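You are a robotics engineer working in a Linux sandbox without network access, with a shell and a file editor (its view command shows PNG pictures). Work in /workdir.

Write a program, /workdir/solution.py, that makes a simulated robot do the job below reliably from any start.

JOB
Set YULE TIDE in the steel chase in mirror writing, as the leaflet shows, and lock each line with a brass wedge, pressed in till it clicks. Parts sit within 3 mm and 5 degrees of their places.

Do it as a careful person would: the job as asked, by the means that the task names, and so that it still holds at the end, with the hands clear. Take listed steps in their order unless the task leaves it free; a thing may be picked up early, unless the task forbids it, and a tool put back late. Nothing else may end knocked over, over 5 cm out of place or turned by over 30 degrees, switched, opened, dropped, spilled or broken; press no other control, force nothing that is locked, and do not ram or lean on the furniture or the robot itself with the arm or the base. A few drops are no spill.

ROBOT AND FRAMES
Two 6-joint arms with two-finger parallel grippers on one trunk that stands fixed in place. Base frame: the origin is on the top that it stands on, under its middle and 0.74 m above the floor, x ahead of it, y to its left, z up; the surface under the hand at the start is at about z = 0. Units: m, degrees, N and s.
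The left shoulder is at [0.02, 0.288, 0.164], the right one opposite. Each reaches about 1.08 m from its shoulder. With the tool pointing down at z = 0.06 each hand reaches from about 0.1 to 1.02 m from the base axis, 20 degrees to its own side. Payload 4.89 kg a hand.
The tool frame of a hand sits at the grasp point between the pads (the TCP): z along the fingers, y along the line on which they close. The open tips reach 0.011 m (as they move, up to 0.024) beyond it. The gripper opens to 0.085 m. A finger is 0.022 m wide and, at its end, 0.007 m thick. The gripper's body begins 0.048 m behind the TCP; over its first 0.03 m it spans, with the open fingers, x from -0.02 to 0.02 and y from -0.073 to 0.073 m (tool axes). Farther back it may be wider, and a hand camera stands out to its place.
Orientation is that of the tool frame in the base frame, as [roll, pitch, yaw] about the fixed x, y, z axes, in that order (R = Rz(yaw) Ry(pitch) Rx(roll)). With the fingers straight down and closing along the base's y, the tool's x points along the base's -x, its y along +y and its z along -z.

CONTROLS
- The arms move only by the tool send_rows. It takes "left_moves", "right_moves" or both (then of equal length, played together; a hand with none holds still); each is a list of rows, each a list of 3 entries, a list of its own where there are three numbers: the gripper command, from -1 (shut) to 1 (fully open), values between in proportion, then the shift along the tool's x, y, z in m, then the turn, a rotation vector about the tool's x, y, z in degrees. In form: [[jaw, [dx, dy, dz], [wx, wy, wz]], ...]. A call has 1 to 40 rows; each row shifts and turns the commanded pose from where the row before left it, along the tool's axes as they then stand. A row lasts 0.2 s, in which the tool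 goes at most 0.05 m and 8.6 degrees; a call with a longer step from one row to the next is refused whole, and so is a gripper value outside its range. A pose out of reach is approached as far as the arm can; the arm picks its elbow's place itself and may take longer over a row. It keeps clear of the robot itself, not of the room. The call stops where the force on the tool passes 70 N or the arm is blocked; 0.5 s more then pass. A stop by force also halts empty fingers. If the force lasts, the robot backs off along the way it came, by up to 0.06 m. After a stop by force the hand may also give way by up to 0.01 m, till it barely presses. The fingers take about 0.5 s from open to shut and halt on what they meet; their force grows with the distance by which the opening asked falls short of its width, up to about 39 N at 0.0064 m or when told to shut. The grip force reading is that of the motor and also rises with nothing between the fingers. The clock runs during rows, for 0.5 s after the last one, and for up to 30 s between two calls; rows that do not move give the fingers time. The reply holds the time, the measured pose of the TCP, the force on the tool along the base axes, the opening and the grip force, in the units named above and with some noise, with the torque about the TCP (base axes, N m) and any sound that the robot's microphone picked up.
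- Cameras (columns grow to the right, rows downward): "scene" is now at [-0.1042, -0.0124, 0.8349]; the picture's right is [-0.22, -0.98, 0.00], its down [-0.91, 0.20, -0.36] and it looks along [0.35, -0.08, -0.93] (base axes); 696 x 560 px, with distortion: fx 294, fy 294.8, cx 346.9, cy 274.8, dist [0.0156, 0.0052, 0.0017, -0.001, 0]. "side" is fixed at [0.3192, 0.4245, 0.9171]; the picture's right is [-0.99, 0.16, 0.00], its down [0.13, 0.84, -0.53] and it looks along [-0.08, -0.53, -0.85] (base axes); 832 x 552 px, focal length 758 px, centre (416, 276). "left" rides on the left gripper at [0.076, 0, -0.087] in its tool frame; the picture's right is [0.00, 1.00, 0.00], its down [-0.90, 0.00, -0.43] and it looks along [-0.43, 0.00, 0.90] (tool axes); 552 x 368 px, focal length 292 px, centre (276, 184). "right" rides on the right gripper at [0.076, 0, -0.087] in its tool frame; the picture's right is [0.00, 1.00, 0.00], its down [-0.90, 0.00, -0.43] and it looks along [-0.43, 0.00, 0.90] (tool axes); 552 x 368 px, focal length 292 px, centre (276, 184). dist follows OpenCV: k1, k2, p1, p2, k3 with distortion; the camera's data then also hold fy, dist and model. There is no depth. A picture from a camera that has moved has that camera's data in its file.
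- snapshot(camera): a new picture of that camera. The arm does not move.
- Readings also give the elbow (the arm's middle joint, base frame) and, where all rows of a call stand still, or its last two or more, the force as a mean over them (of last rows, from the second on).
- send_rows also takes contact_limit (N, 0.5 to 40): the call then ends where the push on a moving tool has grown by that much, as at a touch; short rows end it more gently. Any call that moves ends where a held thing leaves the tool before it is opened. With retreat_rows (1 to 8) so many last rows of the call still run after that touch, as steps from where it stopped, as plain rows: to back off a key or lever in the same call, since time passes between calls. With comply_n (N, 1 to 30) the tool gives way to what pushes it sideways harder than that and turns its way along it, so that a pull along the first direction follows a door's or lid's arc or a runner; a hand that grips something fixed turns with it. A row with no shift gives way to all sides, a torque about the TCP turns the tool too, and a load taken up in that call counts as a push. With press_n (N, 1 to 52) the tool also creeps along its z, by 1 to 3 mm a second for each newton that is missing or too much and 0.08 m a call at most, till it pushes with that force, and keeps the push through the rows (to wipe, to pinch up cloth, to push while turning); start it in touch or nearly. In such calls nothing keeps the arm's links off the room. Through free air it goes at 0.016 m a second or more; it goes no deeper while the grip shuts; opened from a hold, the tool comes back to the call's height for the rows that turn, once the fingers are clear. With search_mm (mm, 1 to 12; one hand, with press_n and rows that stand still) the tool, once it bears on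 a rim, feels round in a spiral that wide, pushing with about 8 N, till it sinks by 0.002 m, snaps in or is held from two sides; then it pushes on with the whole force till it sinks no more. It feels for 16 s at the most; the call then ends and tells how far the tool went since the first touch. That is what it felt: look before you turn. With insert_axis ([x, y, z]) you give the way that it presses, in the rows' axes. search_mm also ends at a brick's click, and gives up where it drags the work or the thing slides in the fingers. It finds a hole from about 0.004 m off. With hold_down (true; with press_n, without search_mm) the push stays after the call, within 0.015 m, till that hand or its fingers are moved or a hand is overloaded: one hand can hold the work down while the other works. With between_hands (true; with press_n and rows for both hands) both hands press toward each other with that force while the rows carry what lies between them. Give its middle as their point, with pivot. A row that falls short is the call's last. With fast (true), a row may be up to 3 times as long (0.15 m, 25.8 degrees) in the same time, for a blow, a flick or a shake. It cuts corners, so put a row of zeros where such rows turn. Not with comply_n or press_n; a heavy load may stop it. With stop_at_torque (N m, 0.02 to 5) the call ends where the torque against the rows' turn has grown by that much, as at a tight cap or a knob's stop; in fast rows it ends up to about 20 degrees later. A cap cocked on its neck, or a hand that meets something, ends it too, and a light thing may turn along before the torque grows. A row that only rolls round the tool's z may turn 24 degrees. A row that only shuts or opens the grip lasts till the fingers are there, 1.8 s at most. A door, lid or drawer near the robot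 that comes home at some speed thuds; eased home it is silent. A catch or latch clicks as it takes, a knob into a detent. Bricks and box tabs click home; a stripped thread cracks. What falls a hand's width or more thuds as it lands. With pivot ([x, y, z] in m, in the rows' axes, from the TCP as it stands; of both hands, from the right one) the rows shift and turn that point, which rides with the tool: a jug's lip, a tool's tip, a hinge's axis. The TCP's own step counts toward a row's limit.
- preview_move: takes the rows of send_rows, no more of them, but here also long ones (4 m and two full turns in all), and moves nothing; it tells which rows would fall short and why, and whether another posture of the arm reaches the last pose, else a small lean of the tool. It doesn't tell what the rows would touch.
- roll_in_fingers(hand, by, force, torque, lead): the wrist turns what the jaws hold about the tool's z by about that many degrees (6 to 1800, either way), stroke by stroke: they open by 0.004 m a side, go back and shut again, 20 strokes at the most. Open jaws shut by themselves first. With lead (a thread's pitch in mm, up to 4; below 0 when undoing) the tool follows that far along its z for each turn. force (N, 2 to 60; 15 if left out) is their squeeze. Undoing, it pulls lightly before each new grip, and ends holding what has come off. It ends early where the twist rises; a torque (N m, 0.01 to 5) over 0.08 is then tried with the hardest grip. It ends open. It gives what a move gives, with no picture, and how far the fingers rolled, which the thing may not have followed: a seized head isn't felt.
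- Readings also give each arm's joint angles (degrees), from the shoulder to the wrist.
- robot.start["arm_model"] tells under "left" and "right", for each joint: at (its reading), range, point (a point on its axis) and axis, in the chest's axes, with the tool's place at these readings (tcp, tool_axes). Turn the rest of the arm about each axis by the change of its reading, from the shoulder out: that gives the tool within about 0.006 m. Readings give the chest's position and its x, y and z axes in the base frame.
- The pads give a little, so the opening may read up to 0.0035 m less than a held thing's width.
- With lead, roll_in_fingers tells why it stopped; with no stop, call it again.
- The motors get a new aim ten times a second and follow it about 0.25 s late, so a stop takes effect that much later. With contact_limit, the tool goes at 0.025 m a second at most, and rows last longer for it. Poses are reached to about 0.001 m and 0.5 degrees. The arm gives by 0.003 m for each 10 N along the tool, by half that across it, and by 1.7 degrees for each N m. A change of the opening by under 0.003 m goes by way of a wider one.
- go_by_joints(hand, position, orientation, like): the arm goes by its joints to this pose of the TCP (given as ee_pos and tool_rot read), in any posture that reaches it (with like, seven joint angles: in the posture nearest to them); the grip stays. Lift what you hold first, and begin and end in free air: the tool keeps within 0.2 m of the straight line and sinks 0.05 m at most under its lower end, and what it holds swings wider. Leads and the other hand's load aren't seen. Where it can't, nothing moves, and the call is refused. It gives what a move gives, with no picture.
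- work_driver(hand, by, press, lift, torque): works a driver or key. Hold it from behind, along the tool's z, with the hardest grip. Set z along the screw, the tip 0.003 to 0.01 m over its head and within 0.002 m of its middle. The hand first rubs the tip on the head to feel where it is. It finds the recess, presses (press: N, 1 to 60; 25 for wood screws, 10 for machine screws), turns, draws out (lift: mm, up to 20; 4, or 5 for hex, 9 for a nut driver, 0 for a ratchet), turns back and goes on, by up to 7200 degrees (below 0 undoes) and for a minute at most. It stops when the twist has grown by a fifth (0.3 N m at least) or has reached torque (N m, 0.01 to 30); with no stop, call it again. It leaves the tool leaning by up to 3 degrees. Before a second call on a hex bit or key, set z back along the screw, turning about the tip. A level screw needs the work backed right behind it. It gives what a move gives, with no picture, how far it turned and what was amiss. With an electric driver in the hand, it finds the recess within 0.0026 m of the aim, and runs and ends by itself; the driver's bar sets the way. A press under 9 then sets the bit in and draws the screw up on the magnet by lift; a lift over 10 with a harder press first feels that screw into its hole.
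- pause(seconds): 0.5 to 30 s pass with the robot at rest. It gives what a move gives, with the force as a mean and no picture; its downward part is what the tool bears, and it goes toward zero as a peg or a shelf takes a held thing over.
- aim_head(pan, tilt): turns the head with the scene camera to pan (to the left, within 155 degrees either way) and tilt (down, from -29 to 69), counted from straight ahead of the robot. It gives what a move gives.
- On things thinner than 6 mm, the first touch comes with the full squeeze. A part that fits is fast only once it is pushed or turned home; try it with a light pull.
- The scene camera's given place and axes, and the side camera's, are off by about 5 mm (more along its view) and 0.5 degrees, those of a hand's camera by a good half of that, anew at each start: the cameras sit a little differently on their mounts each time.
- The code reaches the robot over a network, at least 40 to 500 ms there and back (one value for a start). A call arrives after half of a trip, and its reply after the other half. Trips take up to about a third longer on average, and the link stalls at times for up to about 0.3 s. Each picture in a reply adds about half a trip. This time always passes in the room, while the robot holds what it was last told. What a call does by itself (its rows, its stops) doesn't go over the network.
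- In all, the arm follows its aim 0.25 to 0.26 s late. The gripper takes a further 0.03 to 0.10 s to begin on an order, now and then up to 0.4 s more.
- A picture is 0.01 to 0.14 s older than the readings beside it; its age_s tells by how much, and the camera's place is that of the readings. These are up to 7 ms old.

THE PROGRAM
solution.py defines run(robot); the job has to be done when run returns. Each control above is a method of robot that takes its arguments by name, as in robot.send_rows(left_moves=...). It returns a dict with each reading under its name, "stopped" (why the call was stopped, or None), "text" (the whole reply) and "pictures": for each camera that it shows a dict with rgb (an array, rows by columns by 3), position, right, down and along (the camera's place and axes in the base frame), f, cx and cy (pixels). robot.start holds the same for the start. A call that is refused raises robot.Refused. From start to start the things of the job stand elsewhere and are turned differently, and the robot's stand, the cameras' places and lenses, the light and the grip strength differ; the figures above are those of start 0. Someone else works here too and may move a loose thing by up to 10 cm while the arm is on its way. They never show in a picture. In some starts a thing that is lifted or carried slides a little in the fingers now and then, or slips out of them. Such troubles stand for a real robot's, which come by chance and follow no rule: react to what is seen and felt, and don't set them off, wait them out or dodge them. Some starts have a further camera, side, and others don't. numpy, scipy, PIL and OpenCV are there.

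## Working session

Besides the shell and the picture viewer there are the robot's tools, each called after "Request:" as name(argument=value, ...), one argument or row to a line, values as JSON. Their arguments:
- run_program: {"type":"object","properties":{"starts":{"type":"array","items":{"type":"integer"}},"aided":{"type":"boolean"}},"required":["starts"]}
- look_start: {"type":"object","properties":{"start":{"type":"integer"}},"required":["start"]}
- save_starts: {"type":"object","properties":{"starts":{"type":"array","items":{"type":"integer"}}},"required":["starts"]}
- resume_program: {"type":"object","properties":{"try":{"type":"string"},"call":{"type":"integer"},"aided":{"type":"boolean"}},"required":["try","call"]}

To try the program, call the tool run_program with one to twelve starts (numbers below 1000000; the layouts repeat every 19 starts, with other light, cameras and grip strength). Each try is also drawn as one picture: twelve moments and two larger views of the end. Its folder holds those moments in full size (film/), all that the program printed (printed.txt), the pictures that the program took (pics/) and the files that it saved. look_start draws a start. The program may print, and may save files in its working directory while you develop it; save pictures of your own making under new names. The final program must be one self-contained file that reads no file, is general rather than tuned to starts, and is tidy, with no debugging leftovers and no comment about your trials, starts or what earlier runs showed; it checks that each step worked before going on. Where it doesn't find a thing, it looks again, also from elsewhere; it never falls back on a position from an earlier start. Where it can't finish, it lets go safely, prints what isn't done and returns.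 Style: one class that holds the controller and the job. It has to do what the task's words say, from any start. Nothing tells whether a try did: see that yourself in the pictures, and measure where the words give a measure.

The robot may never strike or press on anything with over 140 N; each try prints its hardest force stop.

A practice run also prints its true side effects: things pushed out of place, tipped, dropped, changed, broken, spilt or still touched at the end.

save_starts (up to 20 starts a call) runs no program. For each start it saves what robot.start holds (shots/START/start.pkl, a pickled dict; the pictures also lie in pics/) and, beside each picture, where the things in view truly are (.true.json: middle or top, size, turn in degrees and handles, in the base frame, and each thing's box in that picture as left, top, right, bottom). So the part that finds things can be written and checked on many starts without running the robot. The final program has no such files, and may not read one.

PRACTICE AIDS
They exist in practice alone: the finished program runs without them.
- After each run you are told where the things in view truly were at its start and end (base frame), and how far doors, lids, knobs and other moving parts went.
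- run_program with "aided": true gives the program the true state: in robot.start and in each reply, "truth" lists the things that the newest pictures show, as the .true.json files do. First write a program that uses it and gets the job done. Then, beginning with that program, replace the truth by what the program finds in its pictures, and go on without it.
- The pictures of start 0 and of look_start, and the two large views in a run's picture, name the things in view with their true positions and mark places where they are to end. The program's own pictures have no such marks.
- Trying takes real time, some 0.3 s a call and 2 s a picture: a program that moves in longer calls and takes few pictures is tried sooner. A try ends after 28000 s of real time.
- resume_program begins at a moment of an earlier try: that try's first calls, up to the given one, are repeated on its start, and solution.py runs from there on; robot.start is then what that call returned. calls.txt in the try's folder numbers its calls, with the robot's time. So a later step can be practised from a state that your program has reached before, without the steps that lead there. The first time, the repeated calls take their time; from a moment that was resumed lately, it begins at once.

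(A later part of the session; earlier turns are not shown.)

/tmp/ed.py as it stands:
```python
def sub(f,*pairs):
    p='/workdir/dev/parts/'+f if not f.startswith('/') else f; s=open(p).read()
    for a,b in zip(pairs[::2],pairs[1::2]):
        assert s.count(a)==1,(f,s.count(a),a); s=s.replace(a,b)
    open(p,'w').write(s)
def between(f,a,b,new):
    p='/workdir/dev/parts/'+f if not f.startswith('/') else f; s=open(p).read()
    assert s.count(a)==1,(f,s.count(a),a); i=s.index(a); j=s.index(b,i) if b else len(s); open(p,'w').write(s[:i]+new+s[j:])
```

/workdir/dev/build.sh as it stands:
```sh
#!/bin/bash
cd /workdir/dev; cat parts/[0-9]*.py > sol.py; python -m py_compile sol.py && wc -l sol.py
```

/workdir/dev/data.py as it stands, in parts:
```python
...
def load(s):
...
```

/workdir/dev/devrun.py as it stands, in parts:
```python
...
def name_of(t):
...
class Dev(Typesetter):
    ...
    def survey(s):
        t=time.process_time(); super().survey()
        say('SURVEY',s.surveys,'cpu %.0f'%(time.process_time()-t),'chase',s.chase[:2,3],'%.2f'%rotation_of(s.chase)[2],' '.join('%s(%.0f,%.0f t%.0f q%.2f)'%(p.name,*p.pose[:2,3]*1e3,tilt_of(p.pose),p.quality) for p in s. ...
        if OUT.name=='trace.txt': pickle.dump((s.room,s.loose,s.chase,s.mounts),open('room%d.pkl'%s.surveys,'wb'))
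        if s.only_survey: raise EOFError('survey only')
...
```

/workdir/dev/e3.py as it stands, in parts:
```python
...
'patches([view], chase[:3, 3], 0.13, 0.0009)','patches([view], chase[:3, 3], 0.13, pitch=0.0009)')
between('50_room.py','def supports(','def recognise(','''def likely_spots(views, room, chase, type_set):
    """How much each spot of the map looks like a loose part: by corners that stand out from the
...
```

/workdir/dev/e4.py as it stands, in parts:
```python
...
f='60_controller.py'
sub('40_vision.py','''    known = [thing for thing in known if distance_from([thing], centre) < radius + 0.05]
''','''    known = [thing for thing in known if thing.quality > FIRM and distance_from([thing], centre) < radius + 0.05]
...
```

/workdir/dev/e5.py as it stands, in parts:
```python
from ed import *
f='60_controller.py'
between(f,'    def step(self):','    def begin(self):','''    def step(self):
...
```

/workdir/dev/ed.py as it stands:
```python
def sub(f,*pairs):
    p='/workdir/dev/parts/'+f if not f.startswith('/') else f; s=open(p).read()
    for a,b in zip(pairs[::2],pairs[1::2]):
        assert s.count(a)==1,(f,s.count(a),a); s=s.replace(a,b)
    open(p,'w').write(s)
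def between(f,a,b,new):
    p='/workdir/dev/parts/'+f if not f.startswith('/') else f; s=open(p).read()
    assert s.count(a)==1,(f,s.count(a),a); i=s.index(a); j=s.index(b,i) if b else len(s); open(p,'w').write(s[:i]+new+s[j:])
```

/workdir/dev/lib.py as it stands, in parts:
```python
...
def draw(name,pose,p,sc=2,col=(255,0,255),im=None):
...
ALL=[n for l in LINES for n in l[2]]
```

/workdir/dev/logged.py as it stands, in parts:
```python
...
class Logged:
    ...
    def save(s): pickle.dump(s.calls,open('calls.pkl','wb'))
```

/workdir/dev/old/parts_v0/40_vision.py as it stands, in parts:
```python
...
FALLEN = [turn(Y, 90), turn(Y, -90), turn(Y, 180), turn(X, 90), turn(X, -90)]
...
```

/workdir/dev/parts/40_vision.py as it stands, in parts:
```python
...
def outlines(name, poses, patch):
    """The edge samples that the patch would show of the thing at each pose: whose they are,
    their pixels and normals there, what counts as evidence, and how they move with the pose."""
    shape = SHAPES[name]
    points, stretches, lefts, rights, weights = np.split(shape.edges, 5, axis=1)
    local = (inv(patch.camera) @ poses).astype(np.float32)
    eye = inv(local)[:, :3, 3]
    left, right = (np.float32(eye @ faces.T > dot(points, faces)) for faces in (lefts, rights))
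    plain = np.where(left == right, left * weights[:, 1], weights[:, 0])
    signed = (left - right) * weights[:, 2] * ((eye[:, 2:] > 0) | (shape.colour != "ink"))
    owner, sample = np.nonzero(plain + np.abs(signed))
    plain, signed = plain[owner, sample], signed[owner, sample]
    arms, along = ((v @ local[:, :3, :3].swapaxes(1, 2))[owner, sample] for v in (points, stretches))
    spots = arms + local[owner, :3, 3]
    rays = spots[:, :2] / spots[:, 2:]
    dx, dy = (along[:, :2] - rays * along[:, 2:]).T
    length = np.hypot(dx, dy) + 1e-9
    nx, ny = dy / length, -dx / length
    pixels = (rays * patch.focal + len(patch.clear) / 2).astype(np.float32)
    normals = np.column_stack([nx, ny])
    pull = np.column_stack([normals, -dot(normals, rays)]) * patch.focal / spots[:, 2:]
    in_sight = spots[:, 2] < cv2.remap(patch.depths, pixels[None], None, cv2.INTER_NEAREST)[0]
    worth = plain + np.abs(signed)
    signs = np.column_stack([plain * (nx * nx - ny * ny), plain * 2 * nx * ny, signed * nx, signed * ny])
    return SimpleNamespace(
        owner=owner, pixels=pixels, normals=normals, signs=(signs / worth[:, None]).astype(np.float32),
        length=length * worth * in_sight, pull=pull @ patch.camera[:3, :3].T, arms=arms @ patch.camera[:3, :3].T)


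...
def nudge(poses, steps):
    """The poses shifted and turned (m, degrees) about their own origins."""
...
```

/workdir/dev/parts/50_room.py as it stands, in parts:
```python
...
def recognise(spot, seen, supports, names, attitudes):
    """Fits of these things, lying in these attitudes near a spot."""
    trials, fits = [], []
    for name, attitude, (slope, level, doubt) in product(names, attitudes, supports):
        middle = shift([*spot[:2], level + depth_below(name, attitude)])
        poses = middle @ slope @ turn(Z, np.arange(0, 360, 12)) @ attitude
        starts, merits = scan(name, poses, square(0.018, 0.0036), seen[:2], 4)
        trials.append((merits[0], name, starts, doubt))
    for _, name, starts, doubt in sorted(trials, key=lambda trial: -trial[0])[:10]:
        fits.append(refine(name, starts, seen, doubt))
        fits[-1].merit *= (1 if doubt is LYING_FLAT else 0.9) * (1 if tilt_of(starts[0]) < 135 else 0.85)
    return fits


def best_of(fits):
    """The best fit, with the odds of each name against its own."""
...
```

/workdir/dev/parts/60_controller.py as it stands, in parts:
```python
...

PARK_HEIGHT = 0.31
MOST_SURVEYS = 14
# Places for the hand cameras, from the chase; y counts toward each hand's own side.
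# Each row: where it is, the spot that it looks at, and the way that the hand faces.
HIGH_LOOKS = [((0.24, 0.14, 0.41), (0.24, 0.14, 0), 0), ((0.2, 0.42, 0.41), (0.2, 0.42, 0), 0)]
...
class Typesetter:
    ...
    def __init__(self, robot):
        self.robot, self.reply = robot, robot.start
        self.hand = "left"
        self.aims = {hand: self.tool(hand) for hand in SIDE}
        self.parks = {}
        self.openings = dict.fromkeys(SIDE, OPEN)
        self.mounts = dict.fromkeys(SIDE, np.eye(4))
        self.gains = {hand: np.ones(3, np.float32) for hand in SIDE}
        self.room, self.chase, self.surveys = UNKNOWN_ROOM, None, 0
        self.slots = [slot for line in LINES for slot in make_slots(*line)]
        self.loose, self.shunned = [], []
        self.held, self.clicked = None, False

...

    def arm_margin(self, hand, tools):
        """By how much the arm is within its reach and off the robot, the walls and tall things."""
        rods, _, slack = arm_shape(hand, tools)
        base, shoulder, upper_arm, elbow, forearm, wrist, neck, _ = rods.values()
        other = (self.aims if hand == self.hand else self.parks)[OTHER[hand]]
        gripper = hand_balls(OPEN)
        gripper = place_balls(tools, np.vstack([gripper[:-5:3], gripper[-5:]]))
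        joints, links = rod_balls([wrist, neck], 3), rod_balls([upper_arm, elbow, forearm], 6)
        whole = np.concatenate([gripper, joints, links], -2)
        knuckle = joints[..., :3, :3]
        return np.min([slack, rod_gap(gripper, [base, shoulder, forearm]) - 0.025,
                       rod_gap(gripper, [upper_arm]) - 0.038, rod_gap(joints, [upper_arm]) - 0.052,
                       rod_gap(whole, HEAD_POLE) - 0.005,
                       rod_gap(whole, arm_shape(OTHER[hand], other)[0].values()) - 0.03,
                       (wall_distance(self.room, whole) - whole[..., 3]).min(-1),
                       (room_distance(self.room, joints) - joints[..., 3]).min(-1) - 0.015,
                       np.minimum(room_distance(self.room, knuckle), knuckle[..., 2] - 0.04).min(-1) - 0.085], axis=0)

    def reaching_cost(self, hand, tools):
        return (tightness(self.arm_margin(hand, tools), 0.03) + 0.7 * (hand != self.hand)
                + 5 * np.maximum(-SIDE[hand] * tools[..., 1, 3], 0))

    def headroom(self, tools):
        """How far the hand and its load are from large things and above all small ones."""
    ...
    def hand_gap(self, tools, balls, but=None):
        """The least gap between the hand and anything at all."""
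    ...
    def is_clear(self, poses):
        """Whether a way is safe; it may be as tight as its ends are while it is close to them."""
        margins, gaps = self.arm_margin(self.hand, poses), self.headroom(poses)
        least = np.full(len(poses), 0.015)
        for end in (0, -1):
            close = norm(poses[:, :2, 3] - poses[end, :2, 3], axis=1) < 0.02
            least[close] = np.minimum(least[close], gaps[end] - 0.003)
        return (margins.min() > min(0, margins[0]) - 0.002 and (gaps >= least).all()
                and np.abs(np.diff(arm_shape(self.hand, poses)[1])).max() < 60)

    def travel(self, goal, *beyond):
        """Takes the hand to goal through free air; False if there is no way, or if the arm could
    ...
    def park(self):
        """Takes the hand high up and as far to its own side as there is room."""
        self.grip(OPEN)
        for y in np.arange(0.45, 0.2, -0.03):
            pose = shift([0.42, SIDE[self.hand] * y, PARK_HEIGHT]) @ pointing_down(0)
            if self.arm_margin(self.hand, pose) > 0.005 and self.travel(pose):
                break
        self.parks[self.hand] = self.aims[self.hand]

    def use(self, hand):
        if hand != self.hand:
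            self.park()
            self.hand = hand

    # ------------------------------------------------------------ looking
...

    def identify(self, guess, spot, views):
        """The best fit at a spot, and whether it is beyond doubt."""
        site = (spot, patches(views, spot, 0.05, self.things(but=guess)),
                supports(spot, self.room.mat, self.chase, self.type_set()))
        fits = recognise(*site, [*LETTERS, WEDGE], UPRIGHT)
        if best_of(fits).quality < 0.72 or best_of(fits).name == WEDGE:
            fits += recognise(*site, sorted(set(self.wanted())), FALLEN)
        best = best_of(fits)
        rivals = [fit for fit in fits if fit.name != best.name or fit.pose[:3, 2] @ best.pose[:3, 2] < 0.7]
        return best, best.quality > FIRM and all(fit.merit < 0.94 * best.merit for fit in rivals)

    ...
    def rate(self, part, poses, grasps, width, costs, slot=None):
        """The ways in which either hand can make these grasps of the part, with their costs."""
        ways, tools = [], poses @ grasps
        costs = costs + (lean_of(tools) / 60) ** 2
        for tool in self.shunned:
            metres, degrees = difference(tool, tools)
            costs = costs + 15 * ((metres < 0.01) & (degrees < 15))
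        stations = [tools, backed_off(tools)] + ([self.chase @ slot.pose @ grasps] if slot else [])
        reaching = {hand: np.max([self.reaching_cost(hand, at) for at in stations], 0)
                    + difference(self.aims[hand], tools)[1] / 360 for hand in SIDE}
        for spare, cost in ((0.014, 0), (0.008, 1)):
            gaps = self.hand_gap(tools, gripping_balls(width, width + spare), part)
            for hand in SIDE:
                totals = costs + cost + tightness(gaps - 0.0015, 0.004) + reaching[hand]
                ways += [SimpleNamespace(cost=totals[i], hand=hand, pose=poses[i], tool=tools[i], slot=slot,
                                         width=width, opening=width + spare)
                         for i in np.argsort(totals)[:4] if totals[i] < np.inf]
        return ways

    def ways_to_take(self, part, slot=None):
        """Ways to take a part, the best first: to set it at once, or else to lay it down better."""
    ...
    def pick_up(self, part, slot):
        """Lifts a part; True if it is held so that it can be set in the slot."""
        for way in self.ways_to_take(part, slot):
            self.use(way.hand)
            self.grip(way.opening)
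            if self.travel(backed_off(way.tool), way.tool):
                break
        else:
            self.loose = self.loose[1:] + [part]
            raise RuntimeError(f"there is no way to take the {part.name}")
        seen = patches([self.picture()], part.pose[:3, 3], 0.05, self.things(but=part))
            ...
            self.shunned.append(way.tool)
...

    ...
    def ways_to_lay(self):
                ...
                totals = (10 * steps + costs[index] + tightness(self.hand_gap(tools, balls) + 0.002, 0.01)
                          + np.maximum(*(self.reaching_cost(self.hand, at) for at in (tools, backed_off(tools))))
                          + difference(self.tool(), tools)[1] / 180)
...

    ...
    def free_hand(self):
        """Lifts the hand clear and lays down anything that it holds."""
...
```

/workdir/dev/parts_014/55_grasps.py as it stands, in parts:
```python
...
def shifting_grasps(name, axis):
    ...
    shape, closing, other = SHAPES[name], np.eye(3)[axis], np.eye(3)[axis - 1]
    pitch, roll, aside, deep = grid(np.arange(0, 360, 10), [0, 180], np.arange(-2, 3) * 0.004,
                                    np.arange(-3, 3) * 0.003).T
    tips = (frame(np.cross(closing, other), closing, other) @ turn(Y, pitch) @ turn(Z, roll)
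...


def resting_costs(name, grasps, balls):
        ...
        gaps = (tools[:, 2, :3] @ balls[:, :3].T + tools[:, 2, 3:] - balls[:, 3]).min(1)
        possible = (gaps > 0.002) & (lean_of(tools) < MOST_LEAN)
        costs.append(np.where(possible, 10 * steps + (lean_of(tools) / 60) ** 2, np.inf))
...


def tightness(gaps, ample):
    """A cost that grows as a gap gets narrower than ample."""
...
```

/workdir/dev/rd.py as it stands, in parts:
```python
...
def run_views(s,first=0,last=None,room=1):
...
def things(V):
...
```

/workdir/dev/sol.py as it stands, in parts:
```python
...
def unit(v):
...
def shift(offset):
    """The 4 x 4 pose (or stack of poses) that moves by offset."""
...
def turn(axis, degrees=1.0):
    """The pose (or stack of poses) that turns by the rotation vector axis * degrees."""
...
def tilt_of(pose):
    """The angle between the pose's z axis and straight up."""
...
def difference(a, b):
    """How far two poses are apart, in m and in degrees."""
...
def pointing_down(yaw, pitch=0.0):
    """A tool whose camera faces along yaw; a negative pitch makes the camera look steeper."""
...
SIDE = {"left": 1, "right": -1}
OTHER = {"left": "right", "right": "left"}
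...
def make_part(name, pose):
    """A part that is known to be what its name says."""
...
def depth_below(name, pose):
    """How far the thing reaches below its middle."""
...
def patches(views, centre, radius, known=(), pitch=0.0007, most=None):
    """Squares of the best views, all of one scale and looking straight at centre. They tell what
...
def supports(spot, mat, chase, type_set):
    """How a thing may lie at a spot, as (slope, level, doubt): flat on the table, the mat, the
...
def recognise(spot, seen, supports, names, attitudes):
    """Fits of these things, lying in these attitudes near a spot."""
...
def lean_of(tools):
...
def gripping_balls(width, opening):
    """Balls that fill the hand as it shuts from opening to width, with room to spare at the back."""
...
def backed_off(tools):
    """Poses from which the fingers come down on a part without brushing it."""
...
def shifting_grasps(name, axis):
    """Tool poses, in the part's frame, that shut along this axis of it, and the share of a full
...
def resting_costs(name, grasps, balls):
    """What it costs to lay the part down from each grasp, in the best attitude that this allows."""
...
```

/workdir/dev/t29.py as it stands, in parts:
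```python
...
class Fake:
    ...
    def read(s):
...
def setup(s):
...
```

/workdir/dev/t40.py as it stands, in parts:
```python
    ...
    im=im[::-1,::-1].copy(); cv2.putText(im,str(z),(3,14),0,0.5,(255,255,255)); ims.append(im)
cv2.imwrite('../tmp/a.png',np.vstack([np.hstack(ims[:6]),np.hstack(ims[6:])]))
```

```bash
cd /workdir/dev; cat > t41.py <<'E'
from t29 import *
f,t=setup(2)
for name in ['I','L','E','Y','D',WEDGE]:
  for k,att in enumerate(FALLEN):
    pose=shift([0.378,0.2,MAT_TOP+depth_below(name,att)])@turn(Z,20)@att
    part=make_part(name,pose); t.loose=[part]
    out=[]
    for axis,width in enumerate(2*SHAPES[name].half):
        g,hold=shifting_grasps(name,axis); c=resting_costs(name,g,gripping_balls(width,width+0.014))
        ok=(hold>0.35)&(c<20)&(lean_of(part.pose@g)<MOST_LEAN); T=part.pose@g[ok]
        if not ok.any(): continue
        gap=t.hand_gap(T,gripping_balls(width,width+0.008),part)
        m=np.minimum(t.arm_margin('left',T),t.arm_margin('left',backed_off(T)))
        out.append('ax%d n%d gapok %d both %d bestgap %.4f'%(axis,ok.sum(),(gap>0.0015).sum(),((gap>0.0015)&(m>0)).sum(),gap.max()))
    w=next(t.ways_to_take(part,t.slots[0]),None)
    print(name,k,out,w and ('%.1f lean %.0f'%(w.cost,lean_of(w.tool))))
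E
python t41.py
```

```text
I 0 ['ax1 n48 gapok 0 both 0 bestgap 0.0009'] 21.6 lean 0
I 1 ['ax1 n50 gapok 1 both 0 bestgap 0.0044'] 21.6 lean 0
I 2 [] 23.7 lean 30
I 3 ['ax0 n103 gapok 82 both 82 bestgap 0.0260'] 12.2 lean 40
I 4 ['ax0 n102 gapok 22 both 0 bestgap 0.0208'] 23.2 lean 30
L 0 ['ax1 n71 gapok 25 both 10 bestgap 0.0121'] 15.1 lean 60
L 1 ['ax1 n73 gapok 26 both 20 bestgap 0.0121'] 12.6 lean 40
L 2 [] 22.0 lean 30
L 3 ['ax0 n102 gapok 81 both 81 bestgap 0.0260'] 12.2 lean 40
L 4 ['ax0 n100 gapok 21 both 0 bestgap 0.0208'] 22.0 lean 40
E 0 ['ax1 n82 gapok 40 both 20 bestgap 0.0151'] 14.3 lean 50
E 1 ['ax1 n84 gapok 40 both 31 bestgap 0.0151'] 12.0 lean 40
E 2 [] 22.0 lean 40
E 3 ['ax0 n101 gapok 80 both 80 bestgap 0.0260'] 12.2 lean 40
E 4 ['ax0 n100 gapok 20 both 0 bestgap 0.0208'] 22.0 lean 40
Y 0 ['ax1 n90 gapok 56 both 29 bestgap 0.0203'] 13.7 lean 60
Y 1 ['ax1 n92 gapok 56 both 43 bestgap 0.0210'] 12.0 lean 40
Y 2 [] 22.0 lean 40
Y 3 ['ax0 n100 gapok 79 both 79 bestgap 0.0260'] 12.2 lean 40
Y 4 ['ax0 n99 gapok 19 both 0 bestgap 0.0208'] 22.0 lean 40
D 0 ['ax1 n93 gapok 63 both 31 bestgap 0.0213'] 13.6 lean 60
D 1 ['ax1 n95 gapok 63 both 50 bestgap 0.0220'] 12.0 lean 40
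D 2 [] 22.0 lean 40
D 3 ['ax0 n100 gapok 79 both 79 bestgap 0.0260'] 12.2 lean 40
D 4 ['ax0 n99 gapok 19 both 0 bestgap 0.0208'] 22.0 lean 40
wedge 0 ['ax1 n50 gapok 5 both 2 bestgap 0.0046'] 16.2 lean 50
wedge 1 ['ax1 n52 gapok 6 both 4 bestgap 0.0046'] 14.9 lean 40
wedge 2 [] 24.4 lean 30
wedge 3 ['ax0 n95 gapok 75 both 75 bestgap 0.0243'] 12.2 lean 40
wedge 4 ['ax0 n93 gapok 19 both 0 bestgap 0.0206'] 22.3 lean 30
```

```bash
cd /workdir/dev; cat t27.py; python t27.py 015_start7 356 367 2>&1 | cut -c1-260; python t27.py 015_start0 741 750 2>&1 | cut -c1-260; grep -c slipped ../runs/01[45]_start*/trace.txt; grep -h -B3 "slipped" ../runs/01[1-5]_start*/trace.txt | grep -E "way|slipped" | cut -c1-120
```

```text
from lib import *
from devrun import read_log
L=read_log(sys.argv[1]+'/calls.pkl')
for n in range(int(sys.argv[2]),int(sys.argv[3])+1):
    m,k,r=L[n]
    if m in('send_rows','pause'):
        h='left' if 'left_moves' in k else 'right' if 'right_moves' in k else h
        print(n,m,len(k.get(h+'_moves',[])),{a:b for a,b in k.items() if 'moves' not in a},h,r[h+'_ee_pos'],r[h+'_tool_rot'],'w',r[h+'_gripper_width'],r[h+'_wrist_force'],(r[h+'_joint angles'],r[h+'_elbow']) if len(sys.argv)>4 else '',str(r['stopped'] or '')[:60])
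    elif m=='snapshot': print(n,m)
Traceback (most recent call last):
  File "/workdir/dev/t27.py", line 3, in <module>
    L=read_log(sys.argv[1]+'/calls.pkl')
  File "/workdir/dev/devrun.py", line 27, in read_log
    with open(p,'rb') as f:
         ~~~~^^^^^^^^
FileNotFoundError: [Errno 2] No such file or directory: '015_start7/calls.pkl'
Traceback (most recent call last):
  File "/workdir/dev/t27.py", line 3, in <module>
    L=read_log(sys.argv[1]+'/calls.pkl')
  File "/workdir/dev/devrun.py", line 27, in read_log
    with open(p,'rb') as f:
         ~~~~^^^^^^^^
FileNotFoundError: [Errno 2] No such file or directory: '015_start0/calls.pkl'
../runs/014_start0/trace.txt:1
../runs/014_start11/trace.txt:0
../runs/014_start13/trace.txt:0
../runs/014_start16/trace.txt:0
../runs/014_start18/trace.txt:1
../runs/014_start2/trace.txt:0
../runs/014_start3/trace.txt:0
../runs/014_start4/trace.txt:2
../runs/014_start5/trace.txt:0
../runs/014_start6/trace.txt:0
../runs/014_start7/trace.txt:1
../runs/014_start8/trace.txt:0
../runs/015_start0/trace.txt:1
../runs/015_start1/trace.txt:0
../runs/015_start10/trace.txt:0
../runs/015_start12/trace.txt:0
../runs/015_start14/trace.txt:0
../runs/015_start15/trace.txt:0
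../runs/015_start16/trace.txt:1
../runs/015_start17/trace.txt:0
../runs/015_start18/trace.txt:1
../runs/015_start2/trace.txt:0
../runs/015_start7/trace.txt:1
../runs/015_start9/trace.txt:0
[151]   way Y left c11.1 shift lean31 ax0 sp14
[165] SETBACK the Y slipped out of the fingers
[164] SETBACK the Y slipped out of the fingers
[192]   way U right c1.2 SET lean0 ax1 sp14
[204] SETBACK the U slipped out of the fingers
[877]   way wedge right c14.6 shift lean40 ax1 sp14
[889] SETBACK the wedge slipped out of the fingers
[268] SETBACK the Y slipped out of the fingers
[735]   way wedge right c13.1 shift lean20 ax1 sp14
[749] SETBACK the wedge slipped out of the fingers
[282] SETBACK the L slipped out of the fingers
[285]   way L right c20.7 shift lean0 ax1 sp14
[300] SETBACK the L slipped out of the fingers
[351]   way wedge left c2.7 SET lean0 ax1 sp8
[351]   way wedge right c11.4 shift lean20 ax0 sp14
[365] SETBACK the wedge slipped out of the fingers
```

```bash
cd /workdir/dev; python t27.py ../runs/015_start7 356 367 2>&1 | cut -c1-260; echo; python t27.py ../runs/015_start0 741 750 2>&1 | cut -c1-260;  echo; python t27.py ../runs/014_start4 884 890 2>&1 | cut -c1-260; grep -h "way wedge" -A4 ../runs/01[45]_start*/trace.txt | grep -E "shift|LAID|SETBACK" | cut -c1-100 | uniq | head -60
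```

```text
356 send_rows 24 {} right [0.184, -0.0999, 0.1024] [179.9, -20.2, -106.2] w 0.0297 [0.2, 0.2, 0.5]  
357 pause 0 {'seconds': 0.5} right [0.1841, -0.0998, 0.1028] [179.9, -20.2, -106.3] w 0.0297 [-0.4, -0.9, 0.1]  
358 snapshot
359 send_rows 9 {'contact_limit': 4} right [0.1839, -0.0988, 0.0594] [179.9, -20.2, -106.3] w 0.0297 [-0.5, 0.0, -0.1]  
360 send_rows 3 {'contact_limit': 4} right [0.1832, -0.0989, 0.0607] [179.9, -20.2, -106.3] w 0.0297 [0.5, -0.2, 0.7]  
361 send_rows 3 {'contact_limit': 4} right [0.1832, -0.1, 0.0605] [-180.0, -20.2, -106.3] w 0.0297 [-0.5, 0.4, 0.5]  
362 send_rows 3 {'contact_limit': 4} right [0.1841, -0.0998, 0.0604] [-180.0, -20.2, -106.3] w 0.0297 [-0.9, 0.4, 1.0]  
363 send_rows 15 {'contact_limit': 4} right [0.1853, -0.0988, 0.0331] [-180.0, -20.2, -106.3] w 0.0297 [-0.5, 0.0, 0.2]  
364 send_rows 1 {} right [0.1853, -0.0987, 0.0331] [-180.0, -20.2, -106.3] w 0.0155 [0.6, 1.1, 0.1]  
365 send_rows 3 {} right [0.1829, -0.0997, 0.1024] [-179.9, -19.8, -106.3] w 0.0 [-0.3, -0.5, 0.3]  
366 send_rows 1 {} right [0.183, -0.0997, 0.1021] [-180.0, -19.9, -106.3] w 0.0108 [0.8, -0.5, -0.2]  
367 send_rows 1 {} right [0.1832, -0.0998, 0.1109] [-179.9, -19.9, -106.3] w 0.0108 [0.1, -0.3, -0.1]  

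Traceback (most recent call last):
  File "/workdir/dev/t27.py", line 7, in <module>
    h='left' if 'left_moves' in k else 'right' if 'right_moves' in k else h
                                                                          ^
NameError: name 'h' is not defined

884 send_rows 3 {'contact_limit': 4} right [0.1928, -0.2129, 0.0641] [180.0, 39.9, -30.1] w 0.0559 [-1.0, 0.0, -0.1]  
885 send_rows 3 {'contact_limit': 4} right [0.1928, -0.2129, 0.0641] [180.0, 39.9, -30.1] w 0.0559 [-0.2, -0.2, -0.9]  
886 send_rows 3 {'contact_limit': 4} right [0.1939, -0.213, 0.0652] [180.0, 39.9, -30.0] w 0.0559 [-0.5, 0.5, -0.1]  
887 send_rows 15 {'contact_limit': 4} right [0.1932, -0.2134, 0.0377] [180.0, 39.9, -30.0] w 0.0559 [1.2, 0.5, 0.6]  
888 send_rows 1 {} right [0.1933, -0.2134, 0.0377] [179.7, 40.3, -30.2] w 0.0415 [1.0, -1.2, 3.7]  
889 send_rows 3 {} right [0.1909, -0.2132, 0.105] [179.8, 40.3, -30.2] w 0.0001 [0.4, 0.4, 0.5]  
890 send_rows 1 {} right [0.1909, -0.2132, 0.1051] [179.8, 40.2, -30.2] w 0.0107 [-0.2, 0.2, -0.4]  
[523]   way wedge right c10.4 shift lean20 ax0 sp14
[544] LAID wedge [ 0.216 -0.204  0.018] t0 lean20
[367]   way wedge right c11.8 shift lean37 ax1 sp14
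[386] LAID wedge [ 0.414 -0.186  0.018] t0 lean40
[623]   way wedge right c21.6 shift lean6 ax1 sp14
[642] LAID wedge [ 0.288 -0.258  0.017] t90 lean10
[663]   way wedge right c14.6 shift lean40 ax1 sp14
[683] LAID wedge [ 0.27  -0.258  0.018] t0 lean50
[774]   way wedge right c23.3 shift lean31 ax1 sp14
[780] SETBACK the fingers met something at the wedge
[805]   way wedge right c24.6 shift lean24 ax1 sp14
[813] SETBACK the fingers met something at the wedge
[835]   way wedge right c38.4 shift lean33 ax1 sp14
[856] LAID wedge [ 0.18  -0.204  0.017] t90 lean40
[877]   way wedge right c14.6 shift lean40 ax1 sp14
[889] SETBACK the wedge slipped out of the fingers
[996]   way wedge right c10.1 shift lean10 ax0 sp14
[1016] LAID wedge [ 0.18  -0.204  0.018] t0 lean10
[431]   way wedge right c24.9 shift lean30 ax2 sp8
[452] LAID wedge [ 0.252 -0.258  0.017] t90 lean30
[476]   way wedge right c13.8 shift lean50 ax1 sp14
[496] LAID wedge [ 0.27  -0.258  0.018] t0 lean40
[477]   way wedge right c10.7 shift lean20 ax0 sp14
[494] LAID wedge [ 0.216 -0.204  0.018] t0 lean20
[735]   way wedge right c13.1 shift lean20 ax1 sp14
[749] SETBACK the wedge slipped out of the fingers
[325]   way wedge left c13.2 shift lean20 ax0 sp14
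[329]   way wedge right c13.3 shift lean60 ax1 sp14
[333]   way wedge left c13.5 shift lean20 ax0 sp14
[338]   way wedge right c13.7 shift lean60 ax1 sp14
[341]   way wedge left c13.8 shift lean20 ax0 sp14
[345]   way wedge left c13.8 shift lean20 ax0 sp14
[346]   way wedge right c13.8 shift lean60 ax1 sp14
[349]   way wedge left c14.2 shift lean20 ax0 sp8
[353]   way wedge right c14.3 shift lean60 ax1 sp8
[356]   way wedge right c14.3 shift lean60 ax1 sp14
[357]   way wedge left c14.5 shift lean20 ax0 sp8
[361]   way wedge right c14.7 shift lean60 ax1 sp8
[364]   way wedge left c14.8 shift lean20 ax0 sp8
[368]   way wedge left c14.8 shift lean20 ax0 sp8
[369]   way wedge right c14.8 shift lean60 ax1 sp8
[372]   way wedge right c15.3 shift lean60 ax1 sp8
[372] SETBACK there is no way to take the wedge
[605]   way wedge left c13.2 shift lean20 ax0 sp14
[609]   way wedge right c13.3 shift lean60 ax1 sp14
[613]   way wedge left c13.5 shift lean20 ax0 sp14
[617]   way wedge right c13.7 shift lean60 ax1 sp14
[620]   way wedge left c13.8 shift lean20 ax0 sp14
[624]   way wedge right c13.8 shift lean60 ax1 sp14
[627]   way wedge left c13.8 shift lean20 ax0 sp14
[631]   way wedge left c14.2 shift lean20 ax0 sp8
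[633]   way wedge right c14.3 shift lean60 ax1 sp8
[636]   way wedge right c14.3 shift lean60 ax1 sp14
[637]   way wedge left c14.5 shift lean20 ax0 sp8
[641]   way wedge right c14.7 shift lean60 ax1 sp8
[644]   way wedge left c14.8 shift lean20 ax0 sp8
[648]   way wedge right c14.8 shift lean60 ax1 sp8
[651]   way wedge left c14.8 shift lean20 ax0 sp8
[655]   way wedge right c15.3 shift lean60 ax1 sp8
[658] SETBACK there is no way to take the wedge
```

```bash
cd /workdir/dev; cat t23.py; cat lib.py; cat rd.py | head -60
```

```text
from lib import *
from devrun import read_log
L=read_log(sys.argv[1]+'/calls.pkl'); ims=[]
for n in map(int,sys.argv[2:]):
    m,k,r=L[n]; assert m=='snapshot',(n,m)
    im=r['pictures'][k['camera']]['rgb'].copy(); cv2.putText(im,str(n),(5,20),0,0.7,(255,255,0),2); ims.append(im)
while len(ims)%3: ims.append(0*ims[0])
from PIL import Image
Image.fromarray(np.vstack([np.hstack(ims[i:i+3]) for i in range(0,len(ims),3)])).save('../tmp/m.png')
import glob,sys,time,pickle
sys.path.insert(0,'/workdir/dev')
import sol
from sol import *
from data import load,RUNS
from geo import save
np.set_printoptions(suppress=True,precision=4,linewidth=170)
def views_of(D,mounts=None):
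    G={};V=[]
    for e in D['log']:
        G[e['h']]=G[e['h']] if e['h'] in G else white_balance(e['pic']['rgb'])
        v=make_view(e['pic'],e['h'],mounts[e['h']] if mounts else np.eye(4),G[e['h']],robot_balls(e['tools'],dict.fromkeys(SIDE,OPEN),e['h'])); v.kind=e['kind']; v.tag=e['tag']; v.truth=e['truth']; V.append(v)
    return V
def name_of(t):
    n=t['name']; return 'wedge' if 'wedge' in n else n.split()[1].upper() if 'block' in n else 'chase' if 'chase' in n else None
def draw(name,pose,p,sc=2,col=(255,0,255),im=None):
    if im is None:
        rgb=cv2.warpPerspective(p.view.rgb,p.warp,p.clear.shape,flags=cv2.INTER_CUBIC)
        im=cv2.resize(np.clip(rgb*p.view.gains*(0.6+0.4*p.clear[...,None]),0,255).astype(np.uint8),None,fx=sc,fy=sc,interpolation=cv2.INTER_CUBIC)
    if name is None: return im
    E=SHAPES[name].edges; L=inv(p.camera)@pose; eye=inv(L)[:3,3]
    for e in E:
        l,r=(eye-e[:3])@e[6:9]>0,(eye-e[:3])@e[9:12]>0
        if (l!=r or (l and e[13])):
            q=place(L,np.array([e[:3]-e[3:6]/4,e[:3]+e[3:6]/4])); q=(q[:,:2]/q[:,2:]*p.focal+len(p.clear)/2+0.5)*sc-0.5
            cv2.line(im,*[tuple(int(a) for a in w*16) for w in q],col,1,cv2.LINE_AA,4)
    return im
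ALL=[n for l in LINES for n in l[2]]
# views from the log of a run
from lib import *
from devrun import read_log
from data import tool
import re,os
def folder(s): return s if isinstance(s,str) and '/' in s else sorted(p for p in glob.glob(f'/workdir/runs/*_start{s}') if os.path.exists(p+'/room1.pkl'))[-1]
def surveys(s): return [int(n) for n in re.findall(r'\[(\d+)\] SURVEY',open(folder(s)+'/trace.txt').read())]
def run_views(s,first=0,last=None,room=1):
    F=folder(s); R,parts,chase,mounts=pickle.load(open(F+f'/room{room}.pkl','rb')); last=last or surveys(s)[0]; G={}; V=[]
    with open(F+'/calls.pkl','rb') as f:
        for n in range(last+1):
            m,k,r=pickle.load(f)
            if 'left_ee_pos' in r: prev=r
            if m=='snapshot':
                h=k['camera']; pic=r['pictures'][h]
                if G.get(h) is None: G[h]=white_balance(pic['rgb'])
                if n>=first:
                    v=make_view(pic,h,mounts[h],G[h],robot_balls({g:tool(prev,g) for g in SIDE},{g:min(OPEN,prev[g+'_gripper_width']) for g in SIDE},h))
                    v.n=n; v.truth=r.get('truth'); v.tool=tool(prev,h); V.append(v)
    return V,chase
def things(V):
    T=[]
    for v in V:
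        for t in v.truth or []:
            if not any(t['name']==u['name'] and norm(np.subtract(t['centre'],u['centre']))<0.01 for u in T): T.append(t)
    return T
def show_map(R,parts,s,T=()):
    H=((R.spans==0)*LEVELS).max(-1)
    im=cv2.applyColorMap(np.uint8(H/0.27*255),cv2.COLORMAP_TURBO)[...,::-1].copy(); im[H==0]=255
    im=cv2.resize(im,None,fx=2,fy=2,interpolation=0)
    px=lambda p:np.int32(np.round((p[:,1::-1]-[MAP_Y[0],MAP_X[0]])/CELL*2+0.5))
    box=lambda pose,half,col:cv2.polylines(im,[cv2.convexHull(px(place(pose,grid([-1,1],[-1,1],[-1,1])*half)))],True,col)
    for p in parts: box(p.pose,SHAPES[p.name].half,(0,0,0))
    box(R.mat.pose,R.mat.half,(0,150,0))
    for t in T:
        if 'tray' in t['name']: box(shift(t['centre'])@turn(Z,t['yaw']),np.array(t['size'])/2,(255,0,255))
    im=im[::-1,::-1][40:,60:-60].copy(); cv2.putText(im,str(s),(10,30),0,1,(0,0,0),2); return im
```

```bash
cd /workdir/dev; cat > t42.py <<'E'
from rd import *
F='../runs/015_start2'
V,chase=run_views(F,513,533)
print([v.n for v in V])
T=[t for t in V[-1].truth if name_of(t)=='I'][0]; print(T)
spot=np.array(T['centre']); seen=patches(V,spot,0.05)
R=pickle.load(open(F+'/room1.pkl','rb'))[0]
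fits=recognise(spot,seen,supports(spot,R.mat,chase,[]),['I'],FALLEN)
for f in sorted(fits,key=lambda f:-f.merit): print('%.3f q%.2f'%(f.merit,f.quality),f.pose[:3,3]-spot,f.pose[:3,2].round(2))
fits=sorted(fits,key=lambda f:-f.merit)
save('../tmp/a.png',np.vstack([np.hstack([draw(None,None,p,2) for p in seen]),np.hstack([draw('I',fits[0].pose,p,2) for p in seen])]))
E
python t42.py
```

```text
[517, 521, 525, 529, 533]
{'name': 'letter i block', 'centre': [0.379, 0.173, 0.016], 'size': [0.014, 0.042, 0.023], 'yaw': 17.0, 'tilt': 90, 'foot_top_z': [0.009, 0.023]}
0.490 q0.91 [0.0024 0.0023 0.    ] [0.87 0.5  0.  ]
0.490 q0.91 [0.0024 0.0023 0.    ] [0.87 0.5  0.  ]
0.026 q0.33 [-0.0035 -0.0011  0.0045] [-0. -0. -1.]
-0.051 q0.22 [ 0.0088 -0.0097  0.014 ] [0.88 0.47 0.  ]
-0.051 q0.22 [ 0.0088 -0.0097  0.014 ] [0.88 0.47 0.  ]Traceback (most recent call last):
  File "/workdir/dev/t42.py", line 11, in <module>
    save('../tmp/a.png',np.vstack([np.hstack([draw(None,None,p,2) for p in seen]),np.hstack([draw('I',fits[0].pose,p,2) for p in seen])]))
    ~~~~^^^^^^^^^^^^^^^^^^^^^^^^^^^^^^^^^^^^^^^^^^^^^^^^^^^^^^^^^^^^^^^^^^^^^^^^^^^^^^^^^^^^^^^^^^^^^^^^^^^^^^^^^^^^^^^^^^^^^^^^^^^^^^^^^^
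TypeError: save() missing 1 required positional argument: 'cols'
```

```bash
cd /workdir/dev; sed -i "s#^save(.*#cv2.imwrite('../tmp/a.png',np.vstack([np.hstack([draw(None,None,p,2) for p in seen]),np.hstack([draw('I',fits[0].pose,p,2) for p in seen])])[...,::-1])#" t42.py; python t42.py >/dev/null
```

```text
(no output)
```

View /workdir/tmp/a.png

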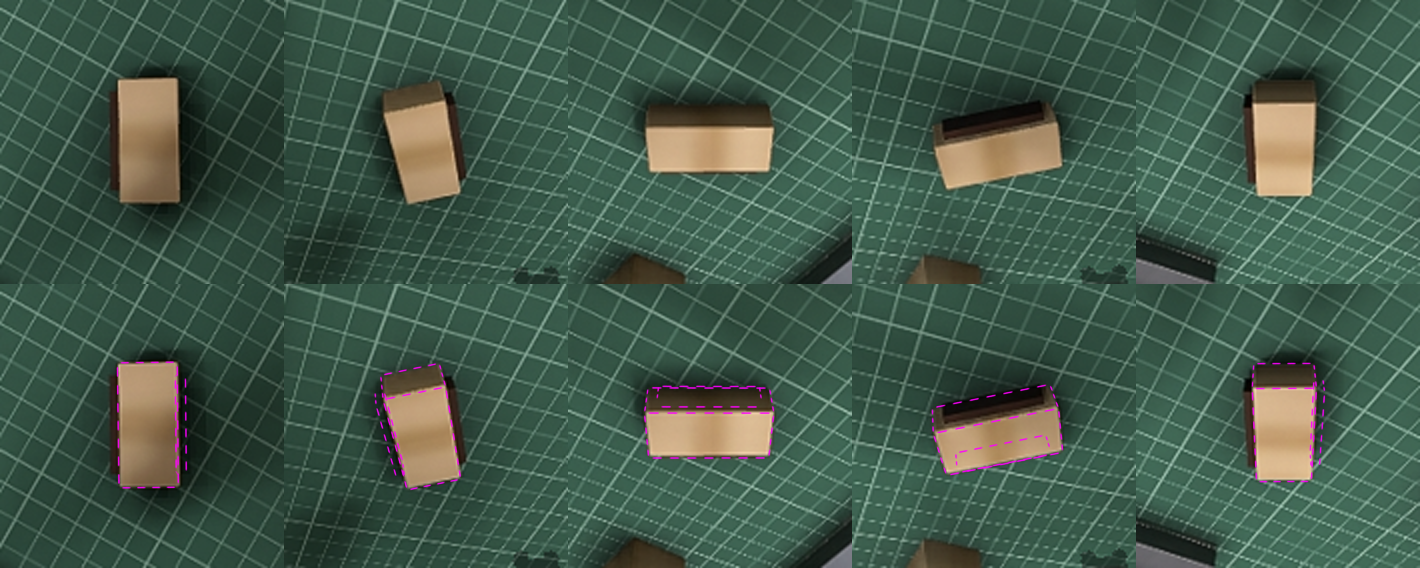

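```bash
cd /workdir/dev; python - <<'E'
from ed import *
sub('40_vision.py','''((eye[:, 2:] > 0) | (shape.colour != "ink"))''','''((unit(eye)[:, 2:] > 0.3) | (shape.colour != "ink"))''')
sub('50_room.py','''        trials.append((merits[0], name, starts, doubt))
''','''        if tilt_of(attitude) > 45:
            starts = np.concatenate([starts, nudge(starts[:2], np.r_[0 * Z, 180 * Z])])
        trials.append((merits[0], name, starts, doubt))
''')
E
./build.sh; cat > t43.py <<'E'
# flips of fallen parts in logged inspections
from rd import *
for F in sys.argv[1:]:
    F='../runs/'+F; tr=open(F+'/trace.txt').read().split('\n'); R=pickle.load(open(F+'/room1.pkl','rb'))[0]
    sets=[]
    for i,l in enumerate(tr):
        m=re.match(r'\[(\d+)\]   identify (\d) (\w+) t(\d+) .*?\[(.*?)\].*true (\w+) t(\d+)',l)
        if m and int(m[7])>45 and 'identify' not in tr[i+1]: sets.append((int(m[1]),int(m[2]),np.array(m[5].split(),float),m[6],l))
    sets=sets[:6]
    if not sets: continue
    V,chase=run_views(F,0,sets[-1][0])
    for n,k,spot,name,l in sets:
        W=[v for v in V if v.n<=n][-k:]; T=min([t for t in things(W) if name_of(t)==name],key=lambda t:norm(t['centre']-spot))
        seen=patches(W,spot,0.05); fits=recognise(spot,seen,supports(spot,R.mat,chase,[]),sorted(set(ALL)),FALLEN); f=best_of(fits)
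        print(F[8:],n,k,'true',name,T['tilt'],'got',f.name,'t%.0f q%.2f'%(tilt_of(f.pose),f.quality),((f.pose[:3,3]-T['centre'])*1e3).round(1),'was',l[l.index('err'):][:24],{a:round(float(b),2) for a,b in f.odds.items() if b>0.8},flush=True)
E
cat all.sh; for r in 014_start2 015_start2 014_start5 014_start7 015_start7 014_start18 015_start18 014_start4 014_start8 014_start13 014_start16 015_start16 014_start0; do OMP_NUM_THREADS=1 python t43.py $r > ../tmp/o_$r.txt 2>&1 & done; wait; cat ../tmp/o_01[45]_start*.txt
```

```text
1446 sol.py
#!/bin/bash
# usage: all.sh script.py starts...
f=$1; shift; A=(); B=(); i=0
for s in "$@"; do if ((i++%2)); then B+=($s); else A+=($s); fi; done
export OMP_NUM_THREADS=1 OPENBLAS_NUM_THREADS=1 OPENCV_FOR_THREADS_NUM=1
python $f "${A[@]}" > ../tmp/o1.txt 2>&1 & python $f "${B[@]}" > ../tmp/o2.txt 2>&1; wait; cat ../tmp/o1.txt ../tmp/o2.txt
014_start13 623 5 true wedge 90 got wedge t93 q0.89 [ 1.  -0.1 -1.1] was err [ 1.  -0.1 -1.2] dya {'wedge': 1.0, 'I': 0.84}
014_start13 663 5 true wedge 90 got wedge t90 q0.66 [1.2 0.1 0. ] was err [1.2 0.1 0. ] dyaw 2 {'wedge': 1.0, 'I': 0.8}
014_start16 783 5 true wedge 90 got wedge t94 q0.88 [-0.9  0.6 -0.7] was err [-0.9  0.6 -0.7] dya {'wedge': 1.0}
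014_start16 2000 5 true wedge 90 got wedge t94 q0.87 [-0.8  0.6 -0.7] was err [-0.8  0.6 -0.8] dya {'wedge': 1.0}
014_start16 2116 5 true wedge 90 got wedge t90 q0.82 [-1.3  0.6  0. ] was err [-1.3  0.6  0. ] dya {'wedge': 1.0}
014_start16 3262 2 true wedge 90 got I t90 q0.46 [  55.  -140.4    8. ] was err [  55.  -140.4    8. {'Y': 0.83, 'T': 0.83, 'I': 1.0}
014_start16 3276 5 true wedge 90 got D t161 q0.42 [  36.7 -129.1   -4. ] was err [  40.4 -138.6    1. {'D': 1.0, 'U': 0.84, 'Y': 0.95}
014_start16 3393 5 true wedge 90 got wedge t94 q0.87 [-0.6  0.5 -0.8] was err [-0.6  0.5 -0.8] dya {'wedge': 1.0}
014_start2 401 4 true I 90 got I t87 q0.85 [-0.2  0.1 -1.4] was err [ 0.1 -0.1  0. ] dya {'I': 1.0}
014_start2 405 5 true I 90 got I t90 q0.80 [ 0.3  0.2 -1.3] was err [0.3 0.  0. ] dyaw - {'I': 1.0}
014_start2 447 5 true I 90 got I t90 q0.81 [2.5 0.5 0. ] was err [2.5 0.5 0. ] dyaw - {'I': 1.0}
014_start2 481 4 true I 90 got I t90 q0.95 [0.3 0.2 0. ] was err [0.3 0.2 0. ] dyaw - {'I': 1.0}
014_start2 518 4 true I 90 got I t90 q0.93 [-0.2  0.   0. ] was err [-0.2  0.1  0. ] dya {'I': 1.0}
014_start2 554 4 true I 90 got I t90 q0.94 [0.2 0.3 0. ] was err [0.3 0.3 0. ] dyaw - {'I': 1.0}
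014_start4 774 4 true wedge 90 got wedge t100 q0.75 [-0.6 -2.4 -1.3] was err [-0.6 -1.4 -1. ] dya {'wedge': 1.0, 'I': 0.88}
014_start4 805 4 true wedge 90 got wedge t82 q0.76 [-0.2 -2.5 -1.2] was err [-0.2 -1.6 -1.3] dya {'wedge': 1.0, 'I': 0.89}
014_start4 835 4 true wedge 90 got wedge t83 q0.76 [-0.3 -2.5 -1.2] was err [-0.3 -1.5 -1.2] dya {'wedge': 1.0, 'I': 0.85}
014_start4 877 5 true wedge 90 got wedge t90 q0.68 [-0.1 -0.9  0. ] was err [-0.1 -0.9  0. ] dya {'wedge': 1.0}
014_start5 238 5 true L 90 got L t90 q0.74 [-0.  -0.5  0. ] was err [-0.1 -0.5  0. ] dya {'I': 0.89, 'L': 1.0}
014_start7 1243 5 true E 90 got E t90 q0.79 [ 0.9 -0.  -0.5] was err [ 0.8 -0.  -0.5] dya {'E': 1.0}
014_start8 409 2 true wedge 90 got wedge t90 q0.90 [-1.5 -0.4  0. ] was err [-1.5 -0.4  0. ] dya {'wedge': 1.0}
014_start8 431 5 true wedge 90 got wedge t90 q0.96 [-1.6 -0.3  0. ] was err [-1.6 -0.3  0. ] dya {'wedge': 1.0}
014_start8 476 5 true wedge 90 got wedge t90 q0.77 [-0.5 -0.7  0. ] was err [-0.5 -0.7  0. ] dya {'wedge': 1.0}
015_start18 285 5 true L 90 got L t90 q0.89 [-0.8 -0.4  0. ] was err [-0.9 -0.4  0. ] dya {'L': 1.0}
015_start18 411 4 true L 90 got L t90 q0.79 [0.2 0.1 0. ] was err [0.2 0.1 0. ] dyaw - {'L': 1.0}
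015_start2 415 5 true I 90 got I t90 q0.80 [0.6 0.3 0. ] was err [0.5 0.3 0. ] dyaw - {'I': 1.0}
015_start2 455 5 true I 90 got I t90 q0.90 [0.4 0.7 0. ] was err [0.3 3.6 0. ] dyaw 3 {'I': 1.0}
015_start2 494 5 true I 90 got I t90 q0.90 [0.2 1.  0. ] was err [0.2 1.  0. ] dyaw 1 {'I': 1.0}
015_start2 533 5 true I 90 got I t90 q0.91 [-0.1  0.8  0. ] was err [2.4 2.3 0. ] dyaw 1 {'I': 1.0}
015_start2 572 5 true I 90 got I t90 q0.93 [0.9 0.8 0. ] was err [3.4 2.2 0. ] dyaw 1 {'I': 1.0}
015_start2 611 5 true I 90 got I t90 q0.92 [0.2 0.8 0. ] was err [2.7 2.3 0. ] dyaw 1 {'I': 1.0}
015_start7 471 5 true wedge 90 got wedge t90 q0.86 [-0.4  0.7  0. ] was err [-0.4  0.7  0. ] dya {'wedge': 1.0}
015_start7 500 5 true wedge 90 got wedge t90 q0.84 [-0.5  0.8  0. ] was err [-0.5  0.8  0. ] dya {'wedge': 1.0}
015_start7 528 5 true wedge 90 got wedge t90 q0.81 [-0.4  0.8  0. ] was err [-0.4  0.8  0. ] dya {'wedge': 1.0}
015_start7 775 4 true E 90 got E t90 q0.84 [ 0.9 -0.  -0.5] was err [ 0.9 -0.  -0.5] dya {'L': 0.94, 'E': 1.0}
015_start7 779 5 true E 90 got E t90 q0.82 [ 1.  -0.  -0.5] was err [ 1.  -0.  -0.5] dya {'E': 1.0}
015_start7 823 5 true E 90 got E t90 q0.90 [ 0.4  0.3 -0.5] was err [ 3.   1.8 -0.5] dya {'E': 1.0}
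```

```bash
cd /workdir/dev; python - <<'E'
from ed import *
sub('55_grasps.py','''np.arange(-2, 3) * 0.004,
                                    np.arange(-3, 3) * 0.003).T''','''np.arange(-3, 4) * 0.0025,
                                    np.arange(-4, 4) * 0.002).T''',
'(gaps > 0.002) & (lean_of','(gaps > 0.001) & (lean_of')
f='60_controller.py'
sub(f,'''PARK_HEIGHT = 0.31
''','''PARK_HEIGHT = 0.31
# With a hand raised like this, the other arm can pass under it and close by its shoulder.
RAISED = {hand: shift([0.48, -0.02 * side, 0.58]) @ pointing_down(-20 * side, 70) for hand, side in SIDE.items()}
''',
'''        self.hand = "left"
''','''        self.hand, self.raised = "left", False
''',
'''    def arm_margin(self, hand, tools):
        """By how much the arm is within its reach and off the robot, the walls and tall things."""
''','''    def arm_margin(self, hand, tools, other):
        """By how much the arm is within its reach and off the robot, the walls and tall things,
        with the other hand at the pose other."""
''',
'''        other = (self.aims if hand == self.hand else self.parks)[OTHER[hand]]
''','',
'''    def reaching_cost(self, hand, tools):
        return (tightness(self.arm_margin(hand, tools), 0.03) + 0.7 * (hand != self.hand)
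                + 5 * np.maximum(-SIDE[hand] * tools[..., 1, 3], 0))
''','''    def reaching_cost(self, hand, tools, raised=False):
        margins = self.arm_margin(hand, tools, (RAISED if raised else self.parks)[OTHER[hand]])
        return (tightness(margins, 0.03) + 0.7 * (hand != self.hand) + 3 * raised
                + 5 * np.maximum(-SIDE[hand] * tools[..., 1, 3], 0))
''',
'''        margins, gaps = self.arm_margin(self.hand, poses), self.headroom(poses)
''','''        margins, gaps = self.arm_margin(self.hand, poses, self.aims[OTHER[self.hand]]), self.headroom(poses)
''',
'''if self.arm_margin(self.hand, pose) > 0.005 and self.travel(pose):''','''if self.arm_margin(self.hand, pose, self.aims[OTHER[self.hand]]) > 0.005 and self.travel(pose):''',
'''    def use(self, hand):
        if hand != self.hand:
            self.park()
            self.hand = hand
''','''    def park_both(self):
        for _ in SIDE:
            self.park()
            self.hand = OTHER[self.hand]
        self.raised = False

    def use(self, hand, raised=False):
        """Makes this the working hand, with the other one parked or raised out of its way."""
        if (hand, raised) != (self.hand, self.raised):
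            if raised or self.raised:
                self.park_both()
            self.hand = OTHER[hand]
            self.park()
            self.raised = raised and self.travel(RAISED[self.hand])
            self.hand = hand
''',
'''        reaching = {hand: np.max([self.reaching_cost(hand, at) for at in stations], 0)
                    + difference(self.aims[hand], tools)[1] / 360 for hand in SIDE}
''','''        reaching = {(hand, raised): np.max([self.reaching_cost(hand, at, raised) for at in stations], 0)
                    + difference(self.aims[hand], tools)[1] / 360 for hand, raised in product(SIDE, (False, True))
                    if not raised or SIDE[hand] * part.pose[1, 3] < -0.1}
''',
'''            for hand in SIDE:
                totals = costs + cost + tightness(gaps - 0.0015, 0.004) + reaching[hand]
                ways += [SimpleNamespace(cost=totals[i], hand=hand, pose=poses[i], tool=tools[i], slot=slot,
                                         width=width, opening=width + spare)
''','''            for hand, raised in reaching:
                totals = costs + cost + tightness(gaps - 0.0015, 0.004) + reaching[hand, raised]
                ways += [SimpleNamespace(cost=totals[i], hand=hand, raised=raised, pose=poses[i], tool=tools[i],
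                                         slot=slot, width=width, opening=width + spare)
''',
'''            self.use(way.hand)
''','''            self.use(way.hand, way.raised)
''',
'''np.maximum(*(self.reaching_cost(self.hand, at) for at in (tools, backed_off(tools))))''',
'''self.reaching_cost(self.hand, np.array([tools, backed_off(tools)]), self.raised).max(0)''',
'''        for hand in SIDE:
            self.hand = hand
            self.park()

    def withdraw(self):
        self.free_hand()
        self.park()
''','''        self.park_both()

    def withdraw(self):
        self.free_hand()
        self.park_both()
''')
E
./build.sh; sed -i "s/t.arm_margin('left',T),t.arm_margin('left',backed_off(T))/t.arm_margin('left',T,t.parks['right']),t.arm_margin('left',backed_off(T),t.parks['right'])/; s/for name in \[.*\]:/for name in ['I',WEDGE]:/" t41.py; time python t41.py
```

```text
1459 sol.py
I 0 ['ax1 n133 gapok 9 both 3 bestgap 0.0033'] 16.9 lean 60
I 1 ['ax1 n133 gapok 9 both 6 bestgap 0.0040'] 15.0 lean 40
I 2 [] 23.8 lean 40
I 3 ['ax0 n241 gapok 197 both 197 bestgap 0.0249'] 12.2 lean 40
I 4 ['ax0 n241 gapok 53 both 0 bestgap 0.0217'] 16.6 lean 30
wedge 0 ['ax1 n113 gapok 8 both 5 bestgap 0.0039'] 16.3 lean 60
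wedge 1 ['ax1 n113 gapok 8 both 4 bestgap 0.0060'] 14.9 lean 30
wedge 2 [] 24.1 lean 30
wedge 3 ['ax0 n198 gapok 156 both 156 bestgap 0.0235'] 12.2 lean 40
wedge 4 ['ax0 n198 gapok 36 both 0 bestgap 0.0199'] 17.5 lean 50
real	0m19.969s
user	0m23.398s
sys	0m0.943s
```

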